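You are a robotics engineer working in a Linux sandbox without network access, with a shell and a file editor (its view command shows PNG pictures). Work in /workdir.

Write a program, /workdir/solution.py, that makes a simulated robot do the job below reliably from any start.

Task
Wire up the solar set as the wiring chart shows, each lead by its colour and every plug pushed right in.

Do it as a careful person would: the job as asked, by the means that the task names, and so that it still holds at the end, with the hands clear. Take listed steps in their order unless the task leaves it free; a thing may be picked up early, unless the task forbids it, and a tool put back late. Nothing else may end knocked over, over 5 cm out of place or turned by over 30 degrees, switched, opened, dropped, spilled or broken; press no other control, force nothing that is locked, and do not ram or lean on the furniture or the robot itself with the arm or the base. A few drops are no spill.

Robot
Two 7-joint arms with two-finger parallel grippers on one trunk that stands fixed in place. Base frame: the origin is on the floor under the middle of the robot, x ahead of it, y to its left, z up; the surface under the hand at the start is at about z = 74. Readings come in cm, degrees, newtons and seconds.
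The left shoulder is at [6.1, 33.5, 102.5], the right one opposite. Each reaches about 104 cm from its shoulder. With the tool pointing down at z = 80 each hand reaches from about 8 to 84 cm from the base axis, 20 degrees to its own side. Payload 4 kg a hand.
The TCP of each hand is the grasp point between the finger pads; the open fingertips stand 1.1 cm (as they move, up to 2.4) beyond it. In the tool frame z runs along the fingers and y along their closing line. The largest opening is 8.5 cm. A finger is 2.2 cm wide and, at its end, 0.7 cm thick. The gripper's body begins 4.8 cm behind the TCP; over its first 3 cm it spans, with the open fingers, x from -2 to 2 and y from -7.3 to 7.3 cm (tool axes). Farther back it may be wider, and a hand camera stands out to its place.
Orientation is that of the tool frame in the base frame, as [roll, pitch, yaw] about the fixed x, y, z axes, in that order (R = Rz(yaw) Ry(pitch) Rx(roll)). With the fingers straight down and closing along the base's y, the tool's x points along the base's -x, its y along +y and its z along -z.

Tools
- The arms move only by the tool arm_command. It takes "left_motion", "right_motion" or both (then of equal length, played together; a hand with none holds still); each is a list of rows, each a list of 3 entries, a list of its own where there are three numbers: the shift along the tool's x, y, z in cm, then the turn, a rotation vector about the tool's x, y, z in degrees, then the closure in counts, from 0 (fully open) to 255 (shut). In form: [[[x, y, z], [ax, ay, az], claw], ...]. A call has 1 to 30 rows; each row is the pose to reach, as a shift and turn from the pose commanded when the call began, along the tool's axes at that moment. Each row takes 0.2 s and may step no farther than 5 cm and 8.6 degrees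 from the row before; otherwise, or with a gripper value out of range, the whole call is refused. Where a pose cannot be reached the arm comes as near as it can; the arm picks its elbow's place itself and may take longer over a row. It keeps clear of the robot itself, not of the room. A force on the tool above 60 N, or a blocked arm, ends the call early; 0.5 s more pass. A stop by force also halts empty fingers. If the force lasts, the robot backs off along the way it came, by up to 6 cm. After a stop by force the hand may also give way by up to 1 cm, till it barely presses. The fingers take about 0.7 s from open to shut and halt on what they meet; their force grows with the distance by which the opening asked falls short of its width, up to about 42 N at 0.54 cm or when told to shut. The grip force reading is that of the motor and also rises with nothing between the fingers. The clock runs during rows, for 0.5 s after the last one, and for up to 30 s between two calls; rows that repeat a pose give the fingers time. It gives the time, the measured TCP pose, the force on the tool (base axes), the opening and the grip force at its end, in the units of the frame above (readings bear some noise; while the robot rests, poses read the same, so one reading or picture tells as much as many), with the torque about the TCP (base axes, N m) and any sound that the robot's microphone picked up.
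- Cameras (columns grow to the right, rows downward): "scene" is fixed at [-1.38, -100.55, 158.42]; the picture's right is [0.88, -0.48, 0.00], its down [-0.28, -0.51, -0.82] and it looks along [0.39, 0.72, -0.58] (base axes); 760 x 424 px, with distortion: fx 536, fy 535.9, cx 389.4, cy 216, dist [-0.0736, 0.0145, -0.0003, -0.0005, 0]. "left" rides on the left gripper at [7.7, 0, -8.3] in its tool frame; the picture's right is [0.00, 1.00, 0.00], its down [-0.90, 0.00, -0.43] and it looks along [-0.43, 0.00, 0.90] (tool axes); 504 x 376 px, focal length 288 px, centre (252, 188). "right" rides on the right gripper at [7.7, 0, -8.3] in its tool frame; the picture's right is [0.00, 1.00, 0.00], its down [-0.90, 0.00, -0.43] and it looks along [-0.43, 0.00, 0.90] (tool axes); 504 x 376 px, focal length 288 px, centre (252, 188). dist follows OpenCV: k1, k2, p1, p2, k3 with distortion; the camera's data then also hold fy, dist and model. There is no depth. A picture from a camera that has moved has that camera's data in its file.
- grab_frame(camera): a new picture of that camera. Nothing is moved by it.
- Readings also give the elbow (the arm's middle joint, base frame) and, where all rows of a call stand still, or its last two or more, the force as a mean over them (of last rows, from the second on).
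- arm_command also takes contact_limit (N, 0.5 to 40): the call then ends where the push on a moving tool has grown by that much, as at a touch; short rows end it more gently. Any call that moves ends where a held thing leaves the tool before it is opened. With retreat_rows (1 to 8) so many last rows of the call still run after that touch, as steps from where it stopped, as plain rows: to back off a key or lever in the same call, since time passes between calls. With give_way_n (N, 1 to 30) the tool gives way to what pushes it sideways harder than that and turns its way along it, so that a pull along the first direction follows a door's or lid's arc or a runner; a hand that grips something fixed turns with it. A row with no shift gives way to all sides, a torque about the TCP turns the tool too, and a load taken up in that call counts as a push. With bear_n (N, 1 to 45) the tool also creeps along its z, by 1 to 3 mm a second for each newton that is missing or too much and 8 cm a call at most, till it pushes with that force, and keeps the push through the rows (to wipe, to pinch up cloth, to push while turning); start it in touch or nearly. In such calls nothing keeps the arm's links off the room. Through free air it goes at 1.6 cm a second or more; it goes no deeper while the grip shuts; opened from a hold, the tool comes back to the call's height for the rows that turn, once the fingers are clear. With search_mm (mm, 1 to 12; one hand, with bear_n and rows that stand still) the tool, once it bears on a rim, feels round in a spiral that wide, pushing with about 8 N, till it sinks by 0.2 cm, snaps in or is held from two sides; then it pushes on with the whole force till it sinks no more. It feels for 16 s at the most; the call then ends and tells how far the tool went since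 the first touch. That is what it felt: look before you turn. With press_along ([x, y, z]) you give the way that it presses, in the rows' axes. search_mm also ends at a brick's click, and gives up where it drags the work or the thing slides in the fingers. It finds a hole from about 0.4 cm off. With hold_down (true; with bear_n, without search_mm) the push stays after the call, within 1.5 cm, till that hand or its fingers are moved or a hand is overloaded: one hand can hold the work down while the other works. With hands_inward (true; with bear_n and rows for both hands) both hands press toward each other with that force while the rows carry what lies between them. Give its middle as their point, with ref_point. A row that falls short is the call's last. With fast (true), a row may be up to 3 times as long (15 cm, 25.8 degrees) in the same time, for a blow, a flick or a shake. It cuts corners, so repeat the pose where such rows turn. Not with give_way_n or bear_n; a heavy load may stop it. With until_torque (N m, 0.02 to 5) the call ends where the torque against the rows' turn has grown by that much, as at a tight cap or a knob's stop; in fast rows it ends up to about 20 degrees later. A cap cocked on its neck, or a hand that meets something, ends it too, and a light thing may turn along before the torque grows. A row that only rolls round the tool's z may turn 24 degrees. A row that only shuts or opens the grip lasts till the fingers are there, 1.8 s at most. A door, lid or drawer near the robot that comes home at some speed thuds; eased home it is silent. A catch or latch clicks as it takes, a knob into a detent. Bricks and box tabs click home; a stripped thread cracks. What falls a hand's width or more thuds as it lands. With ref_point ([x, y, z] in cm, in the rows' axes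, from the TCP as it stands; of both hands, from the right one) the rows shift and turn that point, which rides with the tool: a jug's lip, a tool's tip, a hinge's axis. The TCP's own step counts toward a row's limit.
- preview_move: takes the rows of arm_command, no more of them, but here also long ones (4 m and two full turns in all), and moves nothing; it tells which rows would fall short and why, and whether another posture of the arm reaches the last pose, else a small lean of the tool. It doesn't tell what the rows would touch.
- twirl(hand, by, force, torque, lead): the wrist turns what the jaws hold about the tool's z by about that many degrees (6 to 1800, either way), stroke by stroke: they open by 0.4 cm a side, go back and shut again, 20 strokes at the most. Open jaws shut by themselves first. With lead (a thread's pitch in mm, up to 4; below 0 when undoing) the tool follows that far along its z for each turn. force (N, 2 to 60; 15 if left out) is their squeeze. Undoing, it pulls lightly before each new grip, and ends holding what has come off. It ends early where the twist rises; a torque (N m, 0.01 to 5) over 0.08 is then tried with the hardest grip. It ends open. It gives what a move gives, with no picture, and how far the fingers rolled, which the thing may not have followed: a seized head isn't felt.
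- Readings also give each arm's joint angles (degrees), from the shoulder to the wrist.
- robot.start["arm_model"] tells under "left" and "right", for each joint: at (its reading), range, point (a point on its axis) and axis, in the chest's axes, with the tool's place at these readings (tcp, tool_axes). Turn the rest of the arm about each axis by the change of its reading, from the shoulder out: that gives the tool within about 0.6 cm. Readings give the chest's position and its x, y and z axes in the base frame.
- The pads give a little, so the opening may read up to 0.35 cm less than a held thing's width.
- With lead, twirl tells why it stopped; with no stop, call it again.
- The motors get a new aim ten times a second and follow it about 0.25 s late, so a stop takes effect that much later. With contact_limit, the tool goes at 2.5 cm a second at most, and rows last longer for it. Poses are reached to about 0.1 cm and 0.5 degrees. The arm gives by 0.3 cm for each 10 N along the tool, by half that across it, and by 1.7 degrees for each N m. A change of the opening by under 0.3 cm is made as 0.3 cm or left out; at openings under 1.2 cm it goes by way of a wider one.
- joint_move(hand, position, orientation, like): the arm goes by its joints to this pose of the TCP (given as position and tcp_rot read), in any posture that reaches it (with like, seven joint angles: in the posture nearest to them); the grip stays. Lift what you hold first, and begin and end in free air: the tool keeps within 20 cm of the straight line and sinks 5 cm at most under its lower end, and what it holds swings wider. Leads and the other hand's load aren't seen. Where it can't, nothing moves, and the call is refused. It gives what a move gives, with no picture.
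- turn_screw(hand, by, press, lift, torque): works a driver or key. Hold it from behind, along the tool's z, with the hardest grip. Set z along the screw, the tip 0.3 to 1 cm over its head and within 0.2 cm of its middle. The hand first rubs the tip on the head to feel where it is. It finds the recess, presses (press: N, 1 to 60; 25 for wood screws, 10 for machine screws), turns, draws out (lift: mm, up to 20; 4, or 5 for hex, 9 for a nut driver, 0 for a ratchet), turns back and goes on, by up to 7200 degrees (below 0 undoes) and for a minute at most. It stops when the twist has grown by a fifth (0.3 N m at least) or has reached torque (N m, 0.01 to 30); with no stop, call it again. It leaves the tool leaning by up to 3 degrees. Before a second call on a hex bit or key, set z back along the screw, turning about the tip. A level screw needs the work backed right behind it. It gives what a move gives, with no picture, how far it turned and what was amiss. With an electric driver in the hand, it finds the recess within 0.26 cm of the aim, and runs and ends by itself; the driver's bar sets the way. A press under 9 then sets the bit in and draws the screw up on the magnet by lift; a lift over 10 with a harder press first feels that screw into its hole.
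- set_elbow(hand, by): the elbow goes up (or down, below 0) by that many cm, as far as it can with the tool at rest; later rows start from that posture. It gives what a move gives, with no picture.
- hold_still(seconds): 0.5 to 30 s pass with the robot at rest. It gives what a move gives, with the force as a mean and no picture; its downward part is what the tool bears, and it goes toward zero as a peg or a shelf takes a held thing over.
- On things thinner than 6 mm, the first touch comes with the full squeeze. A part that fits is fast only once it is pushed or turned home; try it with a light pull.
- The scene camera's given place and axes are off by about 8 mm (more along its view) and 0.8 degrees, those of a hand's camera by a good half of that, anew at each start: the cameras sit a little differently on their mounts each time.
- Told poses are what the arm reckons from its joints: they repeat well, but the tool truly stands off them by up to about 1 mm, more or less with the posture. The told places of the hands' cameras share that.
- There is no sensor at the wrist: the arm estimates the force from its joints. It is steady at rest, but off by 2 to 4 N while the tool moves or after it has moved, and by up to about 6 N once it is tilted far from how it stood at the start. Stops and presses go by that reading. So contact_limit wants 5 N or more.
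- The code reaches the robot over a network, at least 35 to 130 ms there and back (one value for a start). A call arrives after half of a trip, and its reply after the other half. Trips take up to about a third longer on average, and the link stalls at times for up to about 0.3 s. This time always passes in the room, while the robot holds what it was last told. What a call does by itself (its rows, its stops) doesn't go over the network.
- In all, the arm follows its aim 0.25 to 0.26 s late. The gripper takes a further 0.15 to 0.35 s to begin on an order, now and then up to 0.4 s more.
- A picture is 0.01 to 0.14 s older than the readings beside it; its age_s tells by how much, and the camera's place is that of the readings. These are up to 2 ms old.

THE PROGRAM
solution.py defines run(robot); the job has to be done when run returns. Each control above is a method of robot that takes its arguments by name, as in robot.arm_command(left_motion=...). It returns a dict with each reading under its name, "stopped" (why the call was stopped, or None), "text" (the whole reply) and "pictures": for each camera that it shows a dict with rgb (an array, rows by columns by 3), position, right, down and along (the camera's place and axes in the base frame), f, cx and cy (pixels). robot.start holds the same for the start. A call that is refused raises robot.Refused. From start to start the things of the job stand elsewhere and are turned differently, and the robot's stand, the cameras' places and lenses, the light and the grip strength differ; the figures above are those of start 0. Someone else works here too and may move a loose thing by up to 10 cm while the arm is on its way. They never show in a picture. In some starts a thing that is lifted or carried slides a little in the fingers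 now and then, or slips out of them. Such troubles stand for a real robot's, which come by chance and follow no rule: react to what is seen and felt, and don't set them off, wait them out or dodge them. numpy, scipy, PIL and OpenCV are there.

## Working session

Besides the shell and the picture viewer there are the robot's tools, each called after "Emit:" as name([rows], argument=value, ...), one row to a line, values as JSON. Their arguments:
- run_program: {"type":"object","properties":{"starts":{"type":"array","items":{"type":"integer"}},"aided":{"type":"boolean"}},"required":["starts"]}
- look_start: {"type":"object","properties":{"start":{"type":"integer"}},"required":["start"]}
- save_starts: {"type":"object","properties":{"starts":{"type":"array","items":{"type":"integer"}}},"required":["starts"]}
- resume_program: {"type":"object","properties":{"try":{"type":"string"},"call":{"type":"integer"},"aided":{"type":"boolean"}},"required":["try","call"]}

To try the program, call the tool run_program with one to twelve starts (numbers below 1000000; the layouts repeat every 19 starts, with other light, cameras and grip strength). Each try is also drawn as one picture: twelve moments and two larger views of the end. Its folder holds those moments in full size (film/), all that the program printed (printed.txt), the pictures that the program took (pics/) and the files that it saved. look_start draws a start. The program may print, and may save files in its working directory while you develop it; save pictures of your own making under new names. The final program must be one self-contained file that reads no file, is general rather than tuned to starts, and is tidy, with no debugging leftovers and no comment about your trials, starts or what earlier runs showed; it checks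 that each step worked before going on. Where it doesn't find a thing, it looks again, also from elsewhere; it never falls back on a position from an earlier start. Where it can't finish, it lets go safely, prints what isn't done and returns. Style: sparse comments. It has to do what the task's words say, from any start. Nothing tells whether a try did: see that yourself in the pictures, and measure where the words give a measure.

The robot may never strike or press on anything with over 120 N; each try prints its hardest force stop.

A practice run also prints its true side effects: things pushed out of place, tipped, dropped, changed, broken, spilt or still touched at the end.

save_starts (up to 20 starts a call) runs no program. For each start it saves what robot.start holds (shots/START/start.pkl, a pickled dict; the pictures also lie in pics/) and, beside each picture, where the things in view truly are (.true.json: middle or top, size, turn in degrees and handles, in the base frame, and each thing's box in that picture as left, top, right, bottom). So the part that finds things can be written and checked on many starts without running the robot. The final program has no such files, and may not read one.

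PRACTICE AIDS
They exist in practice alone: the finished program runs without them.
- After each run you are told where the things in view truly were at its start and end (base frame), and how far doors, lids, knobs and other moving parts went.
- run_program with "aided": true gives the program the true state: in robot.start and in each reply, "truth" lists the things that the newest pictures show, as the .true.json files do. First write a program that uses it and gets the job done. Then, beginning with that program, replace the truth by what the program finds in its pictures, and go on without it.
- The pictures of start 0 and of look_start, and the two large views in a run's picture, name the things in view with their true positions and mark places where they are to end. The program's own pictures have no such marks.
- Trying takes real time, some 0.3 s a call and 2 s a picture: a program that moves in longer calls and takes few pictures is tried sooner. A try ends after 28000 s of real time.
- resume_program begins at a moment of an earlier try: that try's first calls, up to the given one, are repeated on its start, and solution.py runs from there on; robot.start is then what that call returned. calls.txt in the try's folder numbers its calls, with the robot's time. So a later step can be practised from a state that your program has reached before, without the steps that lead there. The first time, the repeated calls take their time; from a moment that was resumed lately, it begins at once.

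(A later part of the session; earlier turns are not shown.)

```bash
cd /workdir && cmp solution.py final_v7.py && echo 'v7 in place' && grep -c -E 'dbg|dev_|truth|open\(' solution.py; ls -d runs/03* | tail -4; cp -r src src_v7
```

```text
v7 in place
0
runs/032_start310
runs/032_start311
runs/033_start311
runs/034_start311
```

Emit:
run_program(starts=[312,313,314,315,316,317,318,319,320,321,322,330], aided=false)

```text
start 312: the program ran to its end; ended at 1839 s after 987 calls; force stops 0; side effects: none; picture: runs/035_start312/film.png
truly, at the start (base frame, cm): yellow lead middle [57.3, 2.7, 74.3]; yellow plug middle [58.2, 15.6, 74.6], turned -4.0 degrees; yellow plug middle [62.3, 14.7, 74.6], turned 158.0 degrees; red lead middle [57.7, -23.0, 74.4]; red plug middle [49.9, -12.5, 74.6], turned 31.0 degrees; red plug middle [54.2, -10.6, 74.6], turned -87.0 degrees; black lead middle [62.6, -46.3, 74.2]; black plug middle [58.0, -34.4, 74.6], turned -176.0 degrees; black plug middle [62.1, -33.2, 74.6], turned 138.0 degrees; white lead middle [40.9, -10.4, 74.2]; white plug middle [41.9, 2.5, 74.6], turned 150.0 degrees; white plug middle [46.0, 1.5, 74.6], turned -2.0 degrees; blue lead middle [54.7, 17.0, 74.2]; blue plug middle [53.0, 29.5, 74.6], turned -177.0 degrees; blue plug middle [57.2, 30.0, 74.6], turned 49.0 degrees; orange lead middle [58.8, -13.5, 74.3]
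truly, at the end (base frame, cm): yellow lead middle [54.1, 15.4, 76.8]; yellow plug middle [65.6, 5.8, 79.0], turned 90.0 degrees; yellow plug middle [65.6, 26.0, 79.0], turned 89.0 degrees; red lead middle [53.4, 8.5, 76.4]; red plug middle [65.6, 14.5, 79.0], turned 89.0 degrees; red plug middle [65.6, 2.0, 79.0], turned 91.0 degrees; black lead middle [57.5, -5.2, 77.0]; black plug middle [65.6, -1.8, 79.0], turned 90.0 degrees; black plug middle [65.6, -15.8, 79.0], turned 91.0 degrees; white lead middle [61.1, -12.1, 77.4]; white plug middle [65.6, -22.8, 79.0], turned -102.0 degrees; white plug middle [65.6, -9.0, 79.0], turned 90.0 degrees; blue lead middle [57.2, -28.0, 77.4]; blue plug middle [65.6, -36.5, 79.0], turned 90.0 degrees; blue plug middle [65.6, -29.8, 79.0], turned -91.0 degrees; orange lead middle [62.7, -29.7, 79.4]
Setback with the orange lead: the plug did not go home.
Setback with the black lead: stopped in row 5 (right hand): the force on the tool changed by as much as was asked; the commanded pose now lies on the row's line, as far along as the tool got.
Setback with the green lead: the plug did not go home.
Setback with the green lead: the plug did not go home.
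Setback with the blue lead: the plug did not go home.
Setback with the blue lead: the plug does not lie free.
Setback with the blue lead: the plug is not where it was.
Setback with the blue lead: the plug is not where it was.
All leads are wired.

start 313: the program ran to its end; ended at 1202 s after 643 calls; force stops 0; side effects: none; picture: runs/035_start313/film.png
truly, at the start (base frame, cm): yellow lead middle [50.6, 26.6, 74.3]; yellow plug middle [48.5, 39.1, 74.6], turned 179.0 degrees; yellow plug middle [52.7, 39.6, 74.6], turned 179.0 degrees; red lead middle [41.9, -2.0, 74.3]; red plug middle [36.5, 10.4, 74.6], turned -38.0 degrees; red plug middle [42.6, 10.7, 74.6], turned 179.0 degrees; black lead middle [45.8, -30.3, 74.3]; black plug middle [49.0, -17.8, 74.6], turned 143.0 degrees; black plug middle [52.9, -19.5, 74.6], turned -11.0 degrees; white lead middle [36.6, 5.0, 74.3]; white plug middle [35.7, 17.9, 74.6], turned 168.0 degrees; white plug middle [40.0, 17.5, 74.6], turned 2.0 degrees; blue lead middle [46.2, 26.8, 74.3]; blue plug middle [39.6, 37.8, 74.6], turned 25.0 degrees; blue plug middle [42.7, 39.2, 74.6], turned 22.0 degrees; orange lead middle [53.2, 2.1, 74.2]
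truly, at the end (base frame, cm): yellow lead middle [46.6, 35.8, 76.4]; yellow plug middle [55.6, 46.0, 79.0], turned -89.0 degrees; yellow plug middle [55.6, 25.8, 79.0], turned 90.0 degrees; red lead middle [49.1, 23.5, 76.4]; red plug middle [55.6, 22.0, 79.0], turned 90.0 degrees; red plug middle [55.6, 34.5, 79.0], turned -89.0 degrees; black lead middle [43.5, 10.6, 76.4]; black plug middle [55.6, 18.2, 79.0], turned -87.0 degrees; white lead middle [43.6, 4.6, 77.4]; blue lead middle [43.6, -12.4, 77.0]; blue plug middle [55.6, -16.5, 79.0], turned 90.0 degrees; orange lead middle [47.2, -12.2, 77.3]; orange plug middle [55.6, -24.5, 79.0], turned 90.0 degrees; green lead middle [45.4, -18.6, 76.9]; green plug middle [55.6, -32.5, 79.0], turned -90.0 degrees
All leads are wired.

start 314: the program ran to its end; ended at 1278 s after 688 calls; force stops 0; side effects: none; picture: runs/035_start314/film.png
truly, at the start (base frame, cm): yellow lead middle [48.6, 17.3, 74.3]; yellow plug middle [49.0, 30.2, 74.6], turned -5.0 degrees; yellow plug middle [53.2, 29.4, 74.6], turned 159.0 degrees; red lead middle [42.3, -21.2, 74.3]; red plug middle [39.0, -9.7, 74.6], turned 9.0 degrees; red plug middle [43.2, -9.2, 74.6], turned 165.0 degrees; black lead middle [49.9, -50.6, 74.3]; black plug middle [49.3, -37.7, 74.6], turned 150.0 degrees; black plug middle [53.5, -38.1, 74.6], turned 19.0 degrees; white lead middle [39.6, -11.9, 74.3]; white plug middle [31.5, -1.8, 74.6], turned -170.0 degrees; white plug middle [35.2, 0.3, 74.6], turned 55.0 degrees; blue lead middle [40.3, 4.5, 74.2]; blue plug middle [39.1, 17.6, 74.6], turned 167.0 degrees; blue plug middle [43.2, 16.9, 74.6], turned 40.0 degrees; orange lead middle [51.8, -21.8, 74.2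]
truly, at the end (base frame, cm): yellow lead middle [44.9, 15.3, 77.4]; black lead middle [44.2, -8.4, 76.7]; white lead middle [43.6, -15.4, 77.2]; white plug middle [55.6, -22.8, 79.0], turned 96.0 degrees; white plug middle [55.6, -9.0, 79.0], turned 91.0 degrees; blue lead middle [44.6, -29.5, 76.6]; blue plug middle [55.6, -36.5, 79.0], turned -106.0 degrees; blue plug middle [55.6, -29.8, 79.0], turned 94.0 degrees; orange lead middle [48.9, -30.2, 76.0]; orange plug middle [55.6, -44.5, 79.0], turned -93.0 degrees; orange plug middle [55.6, -19.3, 79.0], turned -84.0 degrees; green lead middle [45.3, -39.9, 76.7]; green plug middle [55.6, -26.3, 79.0], turned 58.0 degrees
All leads are wired.

start 315: the program ran to its end; ended at 2413 s after 1557 calls; force stops 0; side effects: none; picture: runs/035_start315/film.png
truly, at the start (base frame, cm): yellow lead middle [54.7, 32.5, 74.3]; yellow plug middle [54.2, 45.4, 74.6], turned -1.0 degrees; yellow plug middle [58.4, 44.9, 74.6], turned 163.0 degrees; red lead middle [46.4, -3.9, 74.3]; red plug middle [44.6, 8.9, 74.6], turned -9.0 degrees; red plug middle [48.7, 8.0, 74.6], turned 85.0 degrees; black lead middle [57.0, -29.1, 74.2]; black plug middle [53.4, -16.9, 74.6], turned -175.0 degrees; black plug middle [57.5, -16.0, 74.6], turned 19.0 degrees; white lead middle [43.0, 10.6, 74.3]; white plug middle [38.0, 22.6, 74.6], turned 168.0 degrees; white plug middle [42.1, 23.6, 74.6], turned 36.0 degrees; blue lead middle [34.9, 35.6, 74.2]; blue plug middle [39.7, 47.6, 74.6], turned -31.0 degrees; blue plug middle [43.3, 45.5, 74.6], turned -31.0 degrees; orange lead middle [52.9, 6.0, 74.2]
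truly, at the end (base frame, cm): yellow lead middle [51.2, 35.4, 76.5]; yellow plug middle [60.6, 46.0, 79.0], turned -12.0 degrees; yellow plug middle [60.6, 25.8, 78.9], turned 8.0 degrees; red lead middle [58.2, 24.1, 79.5]; red plug middle [60.6, 22.0, 79.0], turned -90.0 degrees; red plug middle [60.6, 34.5, 79.0], turned -71.0 degrees; black lead middle [66.0, 20.7, 80.7]; black plug middle [60.5, 18.2, 79.0], turned 89.0 degrees; white lead middle [48.6, 4.6, 77.3]; white plug middle [60.6, -2.8, 79.0], turned 76.0 degrees; white plug middle [60.6, 11.0, 79.0], turned 90.0 degrees; blue lead middle [48.1, -13.8, 76.6]; blue plug middle [60.6, -9.8, 79.0], turned -90.0 degrees; blue plug middle [60.6, -16.5, 79.0], turned -90.0 degrees; orange lead middle [50.2, -11.6, 76.2]; orange plug middle [60.6, -24.5, 79.0], turned -90.0 degrees
Setback with the black lead: the black lead cannot be taken.
Setback with the black lead: the black lead cannot be taken.
Setback with the black lead: stopped in row 15 (left hand): the held thing left the tool; the commanded pose is now the measured one.
Setback with the black lead: the cord is not where it was.
Setback with the black lead: the cord is not where it was.
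Setback with the black lead: the cord is not where it was.
Setback with the black lead: the cord is not where it was.
Setback with the black lead: the cord is not where it was.
Setback with the black lead: the cord is not where it was.
Setback with the black lead: the cord is not where it was.
Setback with the black lead: the cord is not where it was.
Setback with the black lead: the cord is not where it was.
Setback with the black lead: the cord is not where it was.
Setback with the black lead: the cord is not where it was.
Setback with the black lead: the cord is not where it was.
Setback with the black lead: the cord is not where it was.
Setback with the black lead: the cord is not where it was.
Setback with the black lead: the cord is not where it was.
Setback with the black lead: the cord is not where it was.
Setback with the black lead: the cord is not where it was.
Not wired: black.

start 316: the program ran to its end; ended at 1312 s after 751 calls; force stops 0; side effects: none; picture: runs/035_start316/film.png
truly, at the start (base frame, cm): yellow lead middle [60.0, 20.7, 74.2]; yellow plug middle [58.8, 32.6, 74.6], turned 16.0 degrees; yellow plug middle [62.9, 33.4, 74.6], turned -174.0 degrees; red lead middle [51.9, -0.8, 74.3]; red plug middle [49.9, 12.0, 74.6], turned 172.0 degrees; red plug middle [54.1, 11.9, 74.6], turned 168.0 degrees; black lead middle [62.6, -28.0, 74.3]; black plug middle [58.7, -15.6, 74.6], turned 165.0 degrees; black plug middle [62.9, -15.0, 74.6], turned 33.0 degrees; white lead middle [41.8, -3.3, 74.3]; white plug middle [42.2, 9.7, 74.6], turned 156.0 degrees; white plug middle [46.3, 8.9, 74.6], turned 2.0 degrees; blue lead middle [47.4, 28.9, 74.3]; blue plug middle [44.7, 41.6, 74.6], turned 178.0 degrees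; blue plug middle [48.9, 41.8, 74.6], turned 96.0 degrees; orange lead middle [60.7, -2.0, 74.2]
truly, at the end (base frame, cm): black lead middle [53.5, 11.9, 76.8]; white lead middle [54.1, 1.8, 77.6]; blue lead middle [53.4, -13.3, 77.3]; blue plug middle [65.6, -16.5, 79.0], turned -90.0 degrees; blue plug middle [65.6, -9.8, 79.0], turned 90.0 degrees; orange lead middle [58.0, -13.1, 77.8]; orange plug middle [65.6, -24.5, 79.0], turned -90.0 degrees; green lead middle [60.4, -17.0, 76.8]; green plug middle [65.6, -6.3, 79.0], turned -103.0 degrees; green plug middle [65.6, -32.5, 79.0], turned -91.0 degrees
Setback with the orange lead: the plug is not where it was.
Setback with the black lead: stopped in row 3 (right hand): the force on the tool changed by as much as was asked; the commanded pose now lies on the row's line, as far along as the tool got.
Setback with the black lead: stopped in row 3 (right hand): the force on the tool changed by as much as was asked; the commanded pose now lies on the row's line, as far along as the tool got.
Setback with the black lead: the plug is not where it was.
Setback with the black lead: the plug is not where it was.
Setback with the black lead: stopped in row 7 (right hand): the force on the tool changed by as much as was asked; the commanded pose now lies on the row's line, as far along as the tool got.
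Setback with the black lead: the plug does not lie free.
All leads are wired.

start 317: the program ran to its end; ended at 1162 s after 651 calls; force stops 0; side effects: none; picture: runs/035_start317/film.png
truly, at the start (base frame, cm): yellow lead middle [68.1, 24.6, 74.2]; yellow plug middle [63.2, 36.2, 74.6], turned 24.0 degrees; yellow plug middle [67.2, 37.7, 74.6], turned -164.0 degrees; red lead middle [60.2, -12.7, 74.3]; red plug middle [54.0, -1.3, 74.6], turned -167.0 degrees; red plug middle [57.9, 0.1, 74.6], turned 177.0 degrees; black lead middle [62.7, -32.3, 74.3]; black plug middle [62.1, -19.3, 74.6], turned -68.0 degrees; black plug middle [66.3, -19.8, 74.6], turned -2.0 degrees; white lead middle [53.4, -0.8, 74.3]; white plug middle [47.5, 10.8, 74.6], turned 19.0 degrees; white plug middle [51.5, 11.9, 74.6], turned 19.0 degrees; blue lead middle [56.2, 12.6, 74.3]; blue plug middle [47.8, 22.5, 74.6], turned -156.0 degrees; blue plug middle [51.4, 24.6, 74.6], turned 125.0 degrees; orange lead middle [68.2, -10.1, 74.7]
truly, at the end (base frame, cm): yellow lead middle [59.7, 26.3, 77.1]; yellow plug middle [70.6, 15.8, 79.0], turned -94.0 degrees; yellow plug middle [70.6, 36.0, 79.0], turned 90.0 degrees; red lead middle [58.5, 17.3, 76.7]; red plug middle [70.6, 24.5, 79.0], turned -89.0 degrees; red plug middle [70.6, 12.0, 79.0], turned 79.0 degrees; black lead middle [58.5, 1.5, 76.9]; black plug middle [70.6, -5.8, 79.0], turned 118.0 degrees; black plug middle [70.6, 8.2, 79.0], turned -90.0 degrees; white lead middle [59.1, -4.3, 77.5]; white plug middle [70.6, 1.0, 79.0], turned 86.0 degrees; white plug middle [70.6, -12.8, 79.0], turned 88.0 degrees; blue lead middle [58.9, -21.0, 76.4]; blue plug middle [70.6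, -26.5, 79.0], turned -89.0 degrees; blue plug middle [70.6, -19.8, 79.0], turned 90.0 degrees; orange lead middle [59.7, -21.3, 76.6]
All leads are wired.

start 318: the program ran to its end; ended at 1390 s after 737 calls; force stops 0; side effects: none; picture: runs/035_start318/film.png
truly, at the start (base frame, cm): yellow lead middle [63.5, 8.7, 74.2]; yellow plug middle [58.5, 19.7, 74.6], turned 35.0 degrees; yellow plug middle [62.2, 21.9, 74.6], turned -155.0 degrees; red lead middle [47.0, -18.2, 74.3]; red plug middle [51.0, -5.7, 74.6], turned -102.0 degrees; red plug middle [54.5, -7.8, 74.6], turned 126.0 degrees; black lead middle [58.3, -42.5, 74.3]; black plug middle [57.8, -29.5, 74.6], turned 155.0 degrees; black plug middle [61.9, -30.0, 74.6], turned 11.0 degrees; white lead middle [46.4, -5.4, 74.3]; white plug middle [42.4, 6.7, 74.6], turned -165.0 degrees; white plug middle [45.9, 7.6, 74.6], turned -171.0 degrees; blue lead middle [54.9, 21.4, 74.3]; blue plug middle [55.5, 34.3, 74.6], turned 162.0 degrees; blue plug middle [59.6, 33.5, 74.6], turned 80.0 degrees; orange lead middle [62.4, -18.1, 74.3]
truly, at the end (base frame, cm): yellow lead middle [56.3, 16.8, 76.0]; yellow plug middle [65.6, 10.8, 79.0], turned -90.0 degrees; yellow plug middle [65.6, 31.0, 79.0], turned 90.0 degrees; red lead middle [54.2, 11.4, 77.2]; red plug middle [65.6, 7.0, 79.0], turned -90.0 degrees; red plug middle [65.6, 19.5, 79.0], turned -95.0 degrees; black lead middle [53.5, -3.0, 76.4]; black plug middle [65.6, 3.2, 79.0], turned 90.0 degrees; black plug middle [65.6, -10.8, 79.0], turned -91.0 degrees; white lead middle [53.6, -10.2, 76.6]; white plug middle [65.6, -17.8, 79.0], turned -81.0 degrees; white plug middle [65.6, -4.0, 79.0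], turned 91.0 degrees; blue lead middle [54.2, -26.7, 76.4]; blue plug middle [65.6, -24.8, 79.0], turned -90.0 degrees; blue plug middle [65.6, -31.5, 79.0], turned 88.0 degrees; orange lead middle [59.9, -24.7, 76.1]
Setback with the yellow lead: the plug does not lie free.
Setback with the yellow lead: the plug did not go home.
Setback with the yellow lead: stopped in row 25 (left hand): the force on the tool changed by as much as was asked; the commanded pose now lies on the row's line, as far along as the tool got.
All leads are wired.

start 319: the program ran to its end; ended at 1256 s after 695 calls; force stops 0; side effects: none; picture: runs/035_start319/film.png
truly, at the start (base frame, cm): yellow lead middle [65.3, 22.4, 74.3]; yellow plug middle [62.2, 35.0, 74.6], turned 10.0 degrees; yellow plug middle [66.4, 35.3, 74.6], turned 178.0 degrees; red lead middle [54.8, -7.0, 74.3]; red plug middle [54.7, 5.9, 74.6], turned 171.0 degrees; red plug middle [58.8, 5.3, 74.6], turned 171.0 degrees; black lead middle [66.6, -32.9, 74.3]; black plug middle [64.1, -20.2, 74.6], turned 162.0 degrees; black plug middle [68.3, -20.0, 74.6], turned 22.0 degrees; white lead middle [55.0, -17.2, 74.6]; white plug middle [47.2, -6.2, 74.6], turned -148.0 degrees; white plug middle [51.4, -5.4, 74.7], turned -136.0 degrees; blue lead middle [54.0, 20.7, 74.3]; blue plug middle [51.9, 33.5, 74.6], turned 175.0 degrees; blue plug middle [56.0, 33.5, 74.6], turned 94.0 degrees; orange lead middle [68.5, -6.6, 74.2]
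truly, at the end (base frame, cm): yellow lead middle [59.3, 26.5, 77.0]; yellow plug middle [70.6, 15.8, 79.0], turned -107.0 degrees; yellow plug middle [70.6, 36.0, 79.0], turned 90.0 degrees; red lead middle [59.1, 16.7, 77.2]; red plug middle [70.6, 12.0, 79.0], turned -90.0 degrees; red plug middle [70.6, 24.5, 79.0], turned 89.0 degrees; black lead middle [58.7, 3.3, 77.3]; black plug middle [70.6, 8.2, 79.0], turned 90.0 degrees; black plug middle [70.6, -5.8, 79.0], turned 90.0 degrees; white lead middle [58.3, -5.8, 76.6]; white plug middle [70.6, 1.0, 79.0], turned -88.0 degrees; white plug middle [70.6, -12.8, 79.0], turned -97.0 degrees; blue lead middle [58.2, -22.1, 76.6]; blue plug middle [70.6, -19.8, 79.0], turned 94.0 degrees; blue plug middle [70.6, -26.5, 79.0], turned 72.0 degrees; orange lead middle [59.9, -20.9, 76.5]
Setback with the blue lead: the plug does not lie free.
Setback with the blue lead: the plug does not lie free.
All leads are wired.

start 320: the program ran to its end; ended at 1316 s after 723 calls; force stops 0; side effects: none; picture: runs/035_start320/film.png
truly, at the start (base frame, cm): yellow lead middle [44.6, 13.7, 74.4]; yellow plug middle [41.4, 26.3, 74.6], turned -179.0 degrees; yellow plug middle [46.5, 26.6, 74.6], turned -179.0 degrees; red lead middle [45.5, -13.9, 74.4]; red plug middle [44.7, -0.9, 74.6], turned -9.0 degrees; red plug middle [48.8, -1.8, 74.6], turned -7.0 degrees; black lead middle [50.6, -37.9, 74.4]; black plug middle [52.7, -25.5, 74.6], turned -35.0 degrees; black plug middle [57.5, -26.4, 74.6], turned -56.0 degrees; white lead middle [37.2, -10.5, 74.3]; white plug middle [36.4, 2.4, 74.6], turned 161.0 degrees; white plug middle [40.6, 2.0, 74.6], turned 7.0 degrees; blue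 lead middle [41.6, 22.3, 74.2]; blue plug middle [42.0, 36.0, 74.6], turned 158.0 degrees; blue plug middle [45.9, 33.7, 74.6], turned 173.0 degrees; orange lead middle [52.9, -4.7, 74.3]
truly, at the end (base frame, cm): yellow lead middle [54.1, 22.4, 76.8]; yellow plug middle [60.6, 36.0, 79.0], turned 88.0 degrees; yellow plug middle [60.6, 15.8, 79.0], turned 90.0 degrees; red lead middle [51.0, 15.5, 76.5]; red plug middle [60.6, 24.5, 79.0], turned 63.0 degrees; red plug middle [60.6, 12.0, 79.0], turned 92.0 degrees; black lead middle [49.2, 1.7, 76.3]; black plug middle [60.6, -5.8, 79.0], turned 90.0 degrees; black plug middle [60.6, 8.2, 79.0], turned -90.0 degrees; white lead middle [48.4, -6.7, 76.7]; white plug middle [60.6, 1.0, 79.0], turned -89.0 degrees; white plug middle [60.6, -12.8, 79.0], turned -89.0 degrees; blue lead middle [48.4, -22.8, 77.5]; blue plug middle [60.6, -26.5, 79.0], turned -90.0 degrees; blue plug middle [60.6, -19.8, 79.0], turned -90.0 degrees; orange lead middle [51.5, -21.4, 77.3]
Setback with the black lead: the plug does not lie free.
Setback with the black lead: the plug does not lie free.
Setback with the green lead: the plug does not lie free.
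Setback with the blue lead: the plug does not lie free.
All leads are wired.

start 321: the program ran to its end; ended at 1313 s after 719 calls; force stops 0; side effects: none; picture: runs/035_start321/film.png
truly, at the start (base frame, cm): yellow lead middle [63.4, 15.6, 74.2]; yellow plug middle [58.8, 27.2, 74.6], turned 25.0 degrees; yellow plug middle [62.8, 28.8, 74.6], turned -163.0 degrees; red lead middle [53.9, -14.8, 74.3]; red plug middle [50.3, -2.3, 74.6], turned 171.0 degrees; red plug middle [54.5, -1.8, 74.6], turned 168.0 degrees; black lead middle [59.0, -38.4, 74.3]; black plug middle [57.7, -25.4, 74.6], turned 169.0 degrees; black plug middle [62.5, -25.9, 74.6], turned 4.0 degrees; white lead middle [45.1, -8.5, 74.3]; white plug middle [42.9, 4.4, 74.7], turned -143.0 degrees; white plug middle [48.3, 4.3, 74.6], turned 2.0 degrees; blue lead middle [46.1, 11.7, 74.3]; blue plug middle [47.6, 24.5, 74.6], turned 157.0 degrees; blue plug middle [51.7, 23.4, 74.6], turned 37.0 degrees; orange lead middle [61.0, -15.3, 74.3]
truly, at the end (base frame, cm): yellow lead middle [54.3, 20.8, 76.9]; yellow plug middle [65.6, 10.8, 79.0], turned 87.0 degrees; yellow plug middle [65.6, 31.0, 78.9], turned 92.0 degrees; red lead middle [53.8, 12.3, 77.3]; red plug middle [65.6, 7.0, 79.0], turned -90.0 degrees; red plug middle [65.6, 19.5, 79.0], turned -90.0 degrees; black lead middle [53.9, -1.8, 77.0]; black plug middle [65.6, 3.2, 79.0], turned 92.0 degrees; black plug middle [65.6, -10.8, 79.0], turned 92.0 degrees; white lead middle [53.8, -11.4, 77.4]; white plug middle [65.6, -17.8, 79.0], turned -90.0 degrees; white plug middle [65.6, -4.0, 79.0], turned -93.0 degrees; blue lead middle [55.1, -26.2, 76.5]; blue plug middle [65.6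, -24.8, 79.0], turned 113.0 degrees; blue plug middle [65.6, -31.5, 79.0], turned -89.0 degrees; orange lead middle [55.3, -25.2, 76.8]
Setback with the orange lead: the plug does not lie free.
Setback with the blue lead: stopped in row 6 (left hand): the force on the tool changed by as much as was asked; the commanded pose now lies on the row's line, as far along as the tool got.
Setback with the blue lead: the plug does not lie free.
All leads are wired.

start 322: the program ran to its end; ended at 1243 s after 696 calls; force stops 0; side effects: none; picture: runs/035_start322/film.png
truly, at the start (base frame, cm): yellow lead middle [59.3, 11.8, 74.2]; yellow plug middle [58.1, 22.3, 74.6], turned 142.0 degrees; yellow plug middle [61.9, 24.1, 74.6], turned -160.0 degrees; red lead middle [52.8, -17.9, 74.3]; red plug middle [50.8, -5.1, 74.6], turned 172.0 degrees; red plug middle [55.0, -5.1, 74.6], turned 167.0 degrees; black lead middle [58.3, -41.4, 74.3]; black plug middle [58.5, -28.4, 74.6], turned 156.0 degrees; black plug middle [62.6, -29.1, 74.6], turned 3.0 degrees; white lead middle [40.5, -12.3, 74.2]; white plug middle [43.2, 0.4, 74.6], turned -20.0 degrees; white plug middle [47.1, -1.1, 74.6], turned -20.0 degrees; blue lead middle [54.7, 20.7, 74.3]; blue plug middle [58.1, 31.9, 74.6], turned 172.0 degrees; blue plug middle [62.3, 31.5, 74.6], turned 9.0 degrees; orange lead middle [63.1, -10.5, 74.2]
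truly, at the end (base frame, cm): yellow lead middle [57.6, 20.5, 77.7]; yellow plug middle [65.6, 10.8, 79.0], turned -127.0 degrees; yellow plug middle [65.6, 31.0, 79.0], turned 90.0 degrees; red lead middle [53.7, 12.6, 77.3]; red plug middle [65.6, 7.0, 79.0], turned -90.0 degrees; red plug middle [65.6, 19.5, 79.0], turned -89.0 degrees; black lead middle [53.6, -2.8, 76.8]; black plug middle [65.6, 3.2, 79.0], turned -90.0 degrees; black plug middle [65.6, -10.8, 79.0], turned -90.0 degrees; white lead middle [54.1, -9.7, 77.2]; white plug middle [65.6, -17.8, 79.0], turned -90.0 degrees; white plug middle [65.6, -4.0, 79.0], turned 90.0 degrees; blue lead middle [56.7, -26.7, 77.7]; blue plug middle [65.6, -24.8, 79.0], turned 90.0 degrees; blue plug middle [65.6, -31.5, 79.0], turned -90.0 degrees; orange lead middle [57.8, -27.1, 77.1]
Setback with the black lead: the cord is not where it was.
Setback with the black lead: the plug did not go home.
All leads are wired.

start 330: the program ran to its end; ended at 1585 s after 853 calls; force stops 0; side effects: none; picture: runs/035_start330/film.png
truly, at the start (base frame, cm): yellow lead middle [56.4, 13.4, 74.3]; yellow plug middle [52.1, 25.7, 74.6], turned 16.0 degrees; yellow plug middle [56.2, 26.4, 74.6], turned -179.0 degrees; red lead middle [48.7, -5.9, 74.3]; red plug middle [50.8, 6.4, 74.6], turned 145.0 degrees; red plug middle [53.8, 6.3, 74.6], turned -7.0 degrees; black lead middle [57.5, -39.5, 74.3]; black plug middle [57.1, -26.5, 74.6], turned 158.0 degrees; black plug middle [61.2, -27.2, 74.6], turned 173.0 degrees; white lead middle [40.6, -0.5, 74.4]; white plug middle [40.3, 12.0, 74.6], turned -30.0 degrees; white plug middle [44.7, 11.6, 74.6], turned 163.0 degrees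; blue lead middle [60.8, 26.5, 74.3]; blue plug middle [54.9, 38.0, 74.6], turned -169.0 degrees; blue plug middle [58.8, 39.3, 74.6], turned 111.0 degrees; orange lead middle [52.9, -12.3, 74.3]
truly, at the end (base frame, cm): yellow lead middle [54.7, 26.6, 76.9]; yellow plug middle [65.6, 15.8, 79.0], turned 82.0 degrees; yellow plug middle [65.6, 36.0, 79.0], turned 90.0 degrees; red lead middle [61.9, 13.8, 77.7]; red plug middle [65.5, 12.0, 78.9], turned 62.0 degrees; red plug middle [65.6, 24.5, 79.0], turned 92.0 degrees; black lead middle [54.1, 1.4, 76.7]; black plug middle [65.6, 8.2, 79.0], turned -90.0 degrees; black plug middle [65.5, -5.8, 79.1], turned 84.0 degrees; white lead middle [53.6, -5.8, 77.0]; white plug middle [65.6, 1.0, 79.0], turned -90.0 degrees; white plug middle [65.6, -12.8, 79.0], turned -88.0 degrees; blue lead middle [56.4, -18.0, 77.0]; blue plug middle [65.6, -26.5, 79.0], turned -90.0 degrees; blue plug middle [65.6, -19.8, 79.0], turned 90.0 degrees; orange lead middle [61.1, -21.5, 77.1]
Setback with the red lead: the plug did not go home.
Setback with the black lead: the plug did not go home.
Setback with the black lead: stopped in row 11 (right hand): the force on the tool changed by as much as was asked; the commanded pose now lies on the row's line, as far along as the tool got.
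Setback with the black lead: stopped in row 11 (right hand): the force on the tool changed by as much as was asked; the commanded pose now lies on the row's line, as far along as the tool got.
Setback with the black lead: the plug did not go home.
Setback with the black lead: the plug does not lie as it seemed.
All leads are wired.
```

```bash
cd /workdir && cmp solution.py final_v7.py && cat > t_seq.py <<'E'
import os,sys
d='runs/'+sys.argv[1]; lo,hi=map(int,sys.argv[2:4])
L=[l.split() for l in open(d+'/calls.txt')]
pics=sorted([f for f in os.listdir(d+'/pics') if f.endswith('png') and not f.startswith('000')],key=lambda f:int(f.split('_')[0]))
out=[];prev=0;k=0
for n,t,_,name,*rest in L:
    t=float(t); show=lo<=int(n)<=hi
    if name=='grab_frame':
        if show: out.append(f'[#{n} {pics[k][:-4].replace("_left","l").replace("_right","r")}]')
        k+=1
    elif name!='preview_move' and show: out.append(('' if name=='arm_command' else name[0].upper())+f'{t-prev:.1f}')
    prev=t
print(' '.join(out).replace(' [','\n[') if len(sys.argv)>4 else ' '.join(out))
E
cat > t_pics.py <<'E'
import sys,cv2,numpy as np
d='runs/'+sys.argv[1]+'/pics/'
ims=[]
for n in sys.argv[2:]:
    i=cv2.imread(d+n.replace('l','_left') +'.png' if n.endswith('l') else d+n[:-1]+'_right.png'); cv2.putText(i,n,(4,22),0,0.7,(255,255,255),2); ims.append(i)
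while len(ims)%3: ims.append(ims[0]*0)
cv2.imwrite('view/a.png',np.vstack([np.hstack(ims[k:k+3]) for k in range(0,len(ims),3)]))
E
python3 t_seq.py 035_start315 250 620
```

```text
2.4 [#251 289r] 2.8 [#254 292r] 2.4 [#257 295r] 2.4 [#260 298r] 2.5 [#263 301r] 4.3 [#266 304r] 4.6 4.4 [#271 310r] 1.8 [#274 313r] 2.1 2.2 1.4 5.3 4.0 3.8 15.8 2.8 5.7 2.4 1.2 1.2 1.2 1.2 1.0 1.3 1.6 3.2 [#294 334r] 4.0 1.6 [#300 341r] 1.8 [#303 344r] 2.2 2.0 1.4 12.4 2.4 1.0 1.5 1.6 4.0 [#314 356r] 4.2 3.8 3.4 1.5 1.6 1.2 1.2 1.2 1.6 5.1 16.8 3.2 5.8 2.4 1.2 1.2 1.2 1.3 1.2 1.0 1.0 1.6 3.2 [#342 385l] 3.8 3.8 [#347 390l] 1.8 [#350 394l] 2.2 2.2 1.4 1.2 4.9 3.8 3.7 2.4 1.4 1.2 1.2 1.2 1.0 1.3 1.6 3.4 [#368 412l] 4.3 3.6 1.6 [#376 421r] 1.8 [#379 424r] 2.2 2.1 1.4 18.5 3.2 1.0 1.3 1.6 3.4 3.5 [#392 438r] 2.6 J8.9 3.4 [#398 444r] 1.8 [#401 447r] 2.2 2.2 1.4 5.0 16.8 2.4 5.5 2.4 1.2 1.2 1.2 1.0 1.3 1.6 2.8 J7.5 2.6 [#420 467r] 3.9 [#424 471r] 1.8 [#427 474r] 2.2 2.2 1.4 4.9 5.1 2.4 1.2 1.2 1.2 1.3 1.0 1.0 1.6 3.4 2.5 [#445 493l] 2.6 [#449 497l] 1.8 [#452 500l] 2.2 2.2 1.2 4.9 19.6 S1.3 3.4 5.8 2.4 1.4 1.3 1.2 1.2 1.0 1.2 1.6 2.8 J7.7 3.0 [#473 522l] 3.6 [#477 526l] 1.8 [#480 529l] 2.2 2.2 1.4 1.6 4.9 12.1 2.4 1.4 1.2 1.2 1.3 1.0 1.2 1.6 4.8 2.6 1.5 1.4 1.2 1.2 1.2 1.0 1.2 1.6 3.7 2.6 1.2 1.2 1.2 1.2 1.1 1.2 1.6 3.6 2.6 1.4 1.5 1.2 1.2 1.2 1.0 1.2 1.6 3.2 2.7 1.4 1.2 1.2 1.2 1.2 1.0 1.2 1.7 3.2 2.6 1.4 2.0 1.1 2.6 1.6 3.4 2.6 1.4 1.5 1.2 1.2 1.2 1.0 1.2 1.6 3.5 2.6 1.2 1.2 1.2 1.2 1.0 1.2 1.6 3.2 2.6 1.4 1.4 1.2 1.2 1.3 1.0 1.0 1.6 2.2 2.6 1.5 1.2 1.2 1.2 1.0 1.2 1.6 3.3 2.6 1.4 1.2 1.2 1.2 1.2 1.1 1.2 1.6 3.2 2.6 1.2 1.2 1.3 1.2 1.0 1.4 1.6 3.4 2.7 1.4 1.2 1.2 1.2 1.0 1.2 1.6 5.0
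```

View /workdir/runs/035_start315/film.png

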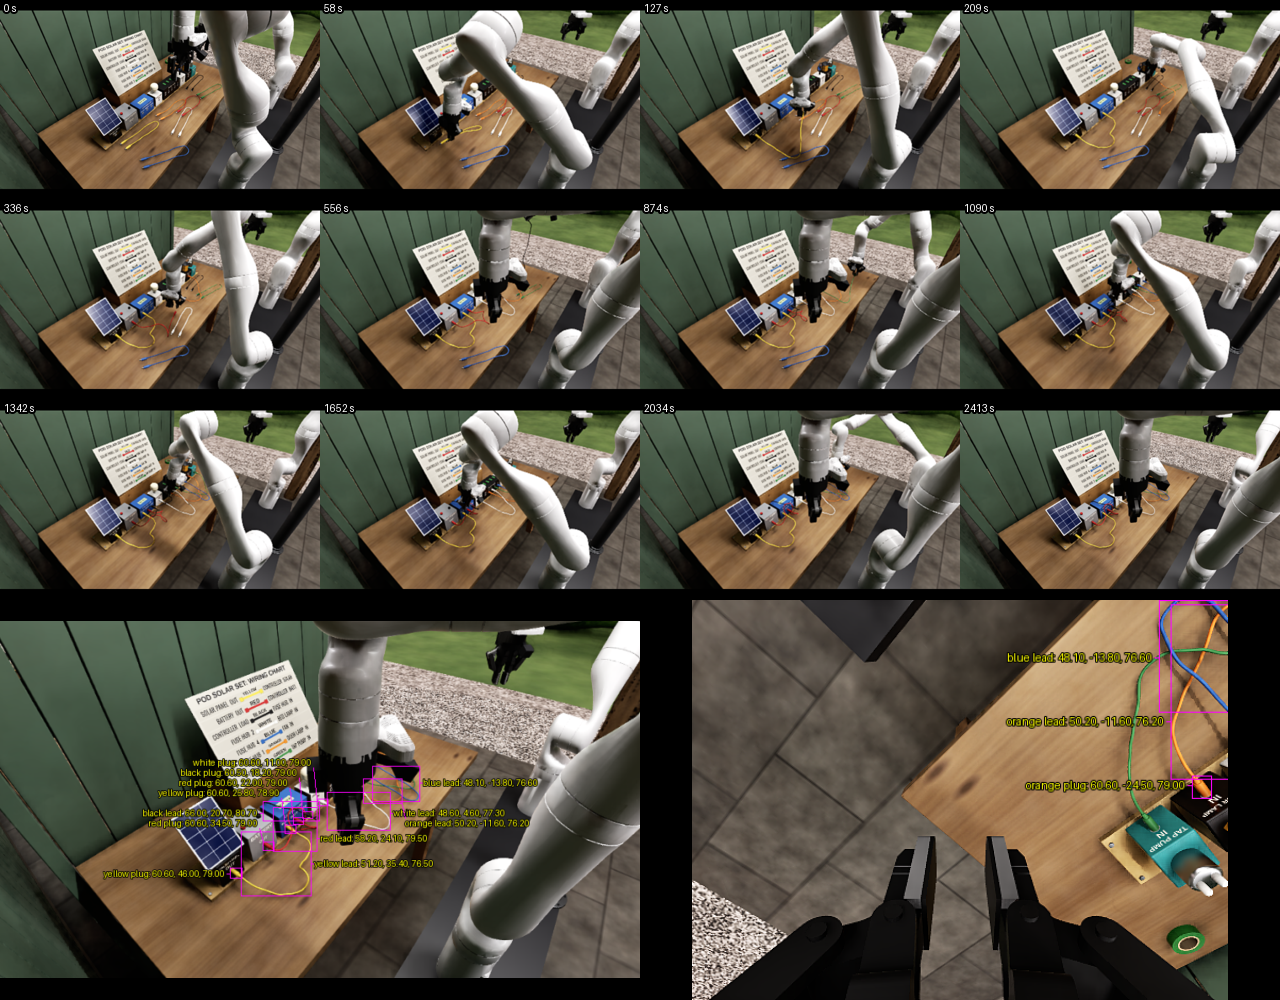

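```bash
cd /workdir && python3 t_seq.py 035_start315 620 800
```

```text
5.0 3.8 2.6 1.2 1.3 1.2 1.2 1.0 1.2 1.6 3.6 2.6 1.3 1.2 1.2 1.2 1.0 1.2 1.6 3.5 5.3 [#645 699l] 2.2 [#648 702l] 2.1 [#651 705l] 2.5 J8.4 3.6 [#656 710l] 2.0 [#659 713l] 2.0 [#662 716l] 2.0 [#665 719l] 3.8 [#668 722l] 2.0 [#671 726l] 2.6 [#674 729l] 2.2 [#677 732l] 4.0 2.6 [#682 737r] 3.8 [#685 740r] 4.2 2.6 [#690 745l] 3.2 [#693 748l] 4.0 2.8 [#698 753r] 3.4 [#701 756r] 2.4 [#704 759r] 3.0 2.6 [#709 764l] 2.6 2.6 [#714 769r] 2.6 4.3 3.4 1.4 1.2 1.2 1.2 1.2 1.6 5.1 15.8 1.0 1.4 1.6 2.8 [#734 790l] 2.0 [#737 793l] 3.4 [#740 796l] 2.6 2.6 [#745 801r] 2.6 2.4 [#750 806l] 2.4 3.8 1.6 [#758 814r] 1.8 [#761 817r] 2.8 [#764 820r] 2.2 [#767 823r] 3.8 [#770 827r] 2.6 2.6 [#775 832l] 2.6 [#778 835l] 2.4 3.8 1.6 [#786 843r] 1.8 [#789 846r] 2.8 [#792 849r] 2.4 [#795 852r] 3.0 2.6 [#800 857l]
```

```bash
cd /workdir && python3 t_pics.py 035_start315 385l 412l 522l 702l 705l 726l 769r 790l 793l
```

```text
(no output)
```

View /workdir/view/a.png

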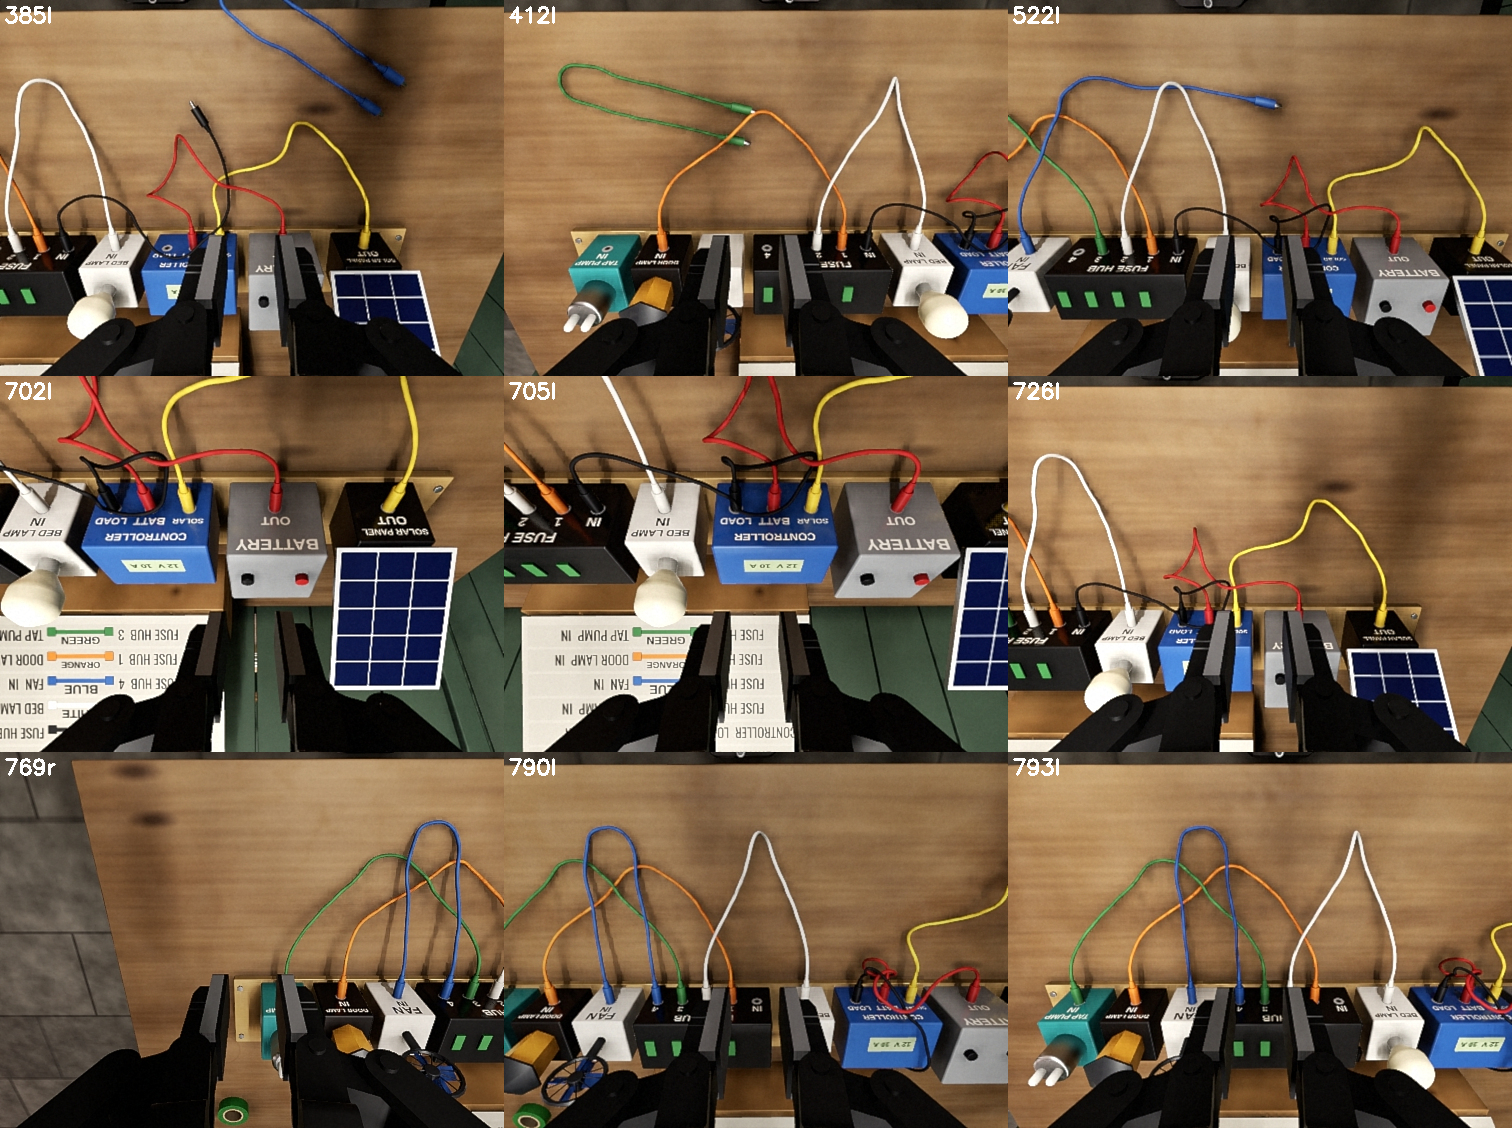

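```bash
cd /workdir && for r in 014 028; do echo "== $r"; cat runs/${r}_start*/dbg.txt | grep TROUBLE | sed 's/.*TROUBLE//' | sort | uniq -c | sort -rn; done; echo == 035; cat runs/035_start*/printed.txt | grep Setback | sed 's/.*lead: //; s/in row.*hand)//' | cut -c1-60 | sort | uniq -c | sort -rn; grep -h pressed runs/014*/dbg.txt runs/028*/dbg.txt | awk '{o=$NF; if(o<1.1||o>1.35) print}'; python3 t_seq.py 035_start312 60 800
```

```text
== 014
      9  the plug does not lie free
      8  the plug could not be carried
      5  the plug did not go home
      2  the fingers missed the plug
      1  the cord is caught
== 028
     13  the plug does not lie free
      4  the plug does not lie as it seemed
      3  the orange lead cannot be taken
      2  the plug is not where it was
      2  the plug did not go home
      2  the orange lead was not seen
      2  the cord is not where it was
      2  the cord is caught
      1  the plug could not be carried
      1  the cord does not lie free
      1  the black lead cannot be taken
== 035
     18 the cord is not where it was.
     11 the plug does not lie free.
      9 the plug did not go home.
      8 stopped : the force on the tool changed by as much as was as
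      5 the plug is not where it was.
      2 the black lead cannot be taken.
      1 the plug does not lie as it seemed.
      1 stopped : the held thing left the tool; the commanded pose i
16.9 2.5 6.0 2.4 1.1 1.2 1.2 1.1 0.9 1.2 1.5 2.8 J7.2 2.6 [#75 090l] 3.8 1.5 [#81 097l] 1.8 [#84 100l] 2.1 2.1 1.1 4.9 6.3 2.4 1.3 1.1 1.2 1.1 1.2 0.9 1.2 1.5 3.3 [#101 120l] 4.0 3.3 [#106 126r] 2.1 J6.5 4.0 [#111 132r] 2.5 [#114 135r] 3.0 [#117 138r] 2.5 [#120 141r] 2.6 [#123 145r] 2.4 [#126 148r] 4.7 4.6 [#131 154r] 1.7 [#134 157r] 2.1 2.2 1.3 1.1 5.0 4.0 4.0 15.9 3.1 6.3 2.3 1.1 1.2 1.1 1.2 1.2 1.1 1.7 1.4 1.3 2.0 0.9 1.2 1.5 2.5 [#161 188r] 2.6 1.5 [#167 194r] 1.8 [#170 197r] 2.1 2.0 1.3 2.3 17.6 3.1 0.9 1.6 1.5 3.2 [#182 210r] 4.1 [#186 214r] 1.8 [#189 218r] 2.0 2.1 1.3 1.4 4.8 6.4 16.0 S1.7 3.1 5.6 2.3 1.4 1.1 1.2 1.1 1.2 0.9 1.1 1.6 3.1 [#211 242r] 3.5 3.6 [#216 247r] 1.7 [#219 250r] 2.1 2.1 1.4 4.8 3.7 3.3 2.4 1.3 1.1 1.2 1.7 1.6 1.1 1.1 1.2 1.1 1.2 0.9 1.2 1.5 2.5 [#242 275r] 4.1 4.2 [#247 280r] 1.8 [#250 283r] 2.0 2.2 1.1 4.9 3.7 3.8 15.5 2.7 5.7 2.4 1.3 1.2 1.2 1.1 0.9 1.0 1.5 3.3 [#270 305r] 3.4 [#274 309r] 1.7 [#277 312r] 2.0 2.2 1.1 5.1 7.3 2.3 1.2 1.1 1.2 1.1 0.9 1.2 1.5 2.5 [#293 330r] 4.7 4.6 [#298 335r] 1.7 [#301 338r] 2.0 2.2 1.1 4.8 4.2 4.0 15.9 2.3 5.4 2.3 1.4 1.1 1.2 1.1 1.1 1.0 1.1 1.6 3.2 [#322 361r] 4.3 4.4 [#327 366r] 1.7 [#330 369r] 2.0 2.2 1.1 4.9 4.3 4.1 2.4 1.2 1.1 1.1 1.2 0.9 1.0 1.5 2.9 [#347 387r] 3.2 1.5 [#353 393r] 1.7 [#356 396r] 2.1 2.0 1.3 5.5 5.0 5.0 0.9 1.2 1.5 2.5 [#368 409r] 3.8 3.5 [#373 414r] 1.7 [#376 417r] 2.1 2.1 1.4 1.3 4.9 3.6 3.5 15.5 2.6 5.4 2.4 1.3 1.1 1.2 1.1 1.2 0.9 1.0 1.5 3.1 [#398 441r] 4.2 [#402 445r] 1.8 [#405 448r] 2.1 2.1 1.2 4.8 4.5 2.3 1.1 1.2 1.1 1.2 1.1 0.9 1.0 1.5 2.9 [#422 465r] 4.7 4.8 [#427 471r] 1.7 [#430 474r] 2.0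 2.2 1.1 4.8 17.7 3.7 5.7 2.4 1.3 1.2 1.1 1.2 1.1 1.1 1.2 1.1 1.1 1.2 1.1 2.6 1.5 1.2 1.1 1.9 1.6 1.1 1.2 2.1 5.8 0.9 1.2 1.5 2.7 [#465 510r] 3.9 3.9 3.8 [#471 517r] 1.7 [#474 520r] 2.1 2.1 1.2 5.5 16.8 4.1 5.6 2.3 1.2 1.1 1.2 1.1 1.1 1.2 1.1 1.2 1.1 1.1 2.6 1.5 1.4 1.1 1.2 1.7 1.6 1.3 1.1 1.2 1.9 6.0 0.9 1.1 1.6 2.6 [#510 557r] 4.6 4.5 [#515 562r] 1.7 [#518 566r] 2.0 2.1 1.4 4.8 4.0 4.0 15.7 2.4 5.5 2.4 1.1 1.2 1.1 1.2 1.1 0.9 1.2 1.5 3.1 [#539 588r] 4.5 4.4 [#544 593r] 1.8 [#547 596r] 2.1 2.1 1.2 4.8 23.5 2.4 1.3 1.1 1.2 1.1 1.1 1.2 0.9 1.2 1.5 3.5 3.6 3.3 2.8 [#569 619l] 4.2 1.6 [#575 625l] 1.7 [#578 628l] 2.0 2.1 1.4 1.3 4.9 13.3 11.4 1.0 1.1 1.5 3.6 3.5 3.5 [#593 644l] 3.9 3.5 [#599 650r] 1.8 [#602 653r] 2.1 2.1 1.3 1.2 4.8 18.7 3.2 5.7 2.4 1.1 1.1 1.2 1.1 1.0 1.1 1.6 3.4 [#621 673r] 4.8 4.5 [#626 678r] 1.7 [#629 681r] 2.0 2.2 1.3 4.8 5.9 5.8 2.3 1.2 1.1 1.2 1.1 1.2 0.9 1.1 1.8 1.3 1.2 1.2 1.2 1.1 1.2 2.3 7.7 1.0 1.3 1.6 2.5 [#658 711r] 2.4 [#661 714r] 3.5 [#664 717r] 3.2 [#668 721r] 1.7 [#671 724r] 2.8 [#674 727r] 3.3 3.2 1.5 [#681 734r] 1.8 [#684 737r] 2.1 2.0 1.1 8.8 2.7 1.0 1.5 1.5 3.2 [#695 748r] 2.0 [#698 752r] 2.6 [#701 755r] 3.5 3.7 3.5 [#707 761r] 2.6 [#710 764r] 2.3 [#713 767r] 2.8 [#716 770r] 3.5 3.6 3.5 1.6 [#724 778r] 1.7 [#727 781r] 2.0 2.0 1.2 8.9 2.3 0.9 1.2 1.5 3.1 [#738 792r] 2.3 [#741 795r] 2.5 [#744 798r] 3.8 3.5 3.6 [#750 805r] 2.6 [#753 808r] 2.3 [#756 811r] 2.8 [#759 814r] 3.8 3.7 3.5 3.3 1.2 1.1 1.1 1.6 5.0 16.7 S2.5 4.0 5.5 2.3 1.4 1.1 1.2 1.1 1.2 0.9 1.1 1.6 3.2 [#786 842r] 4.0 3.7 [#791 847r] 1.7 [#794 850r] 2.0 2.1 1.4 1.3 4.9 4.4
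```

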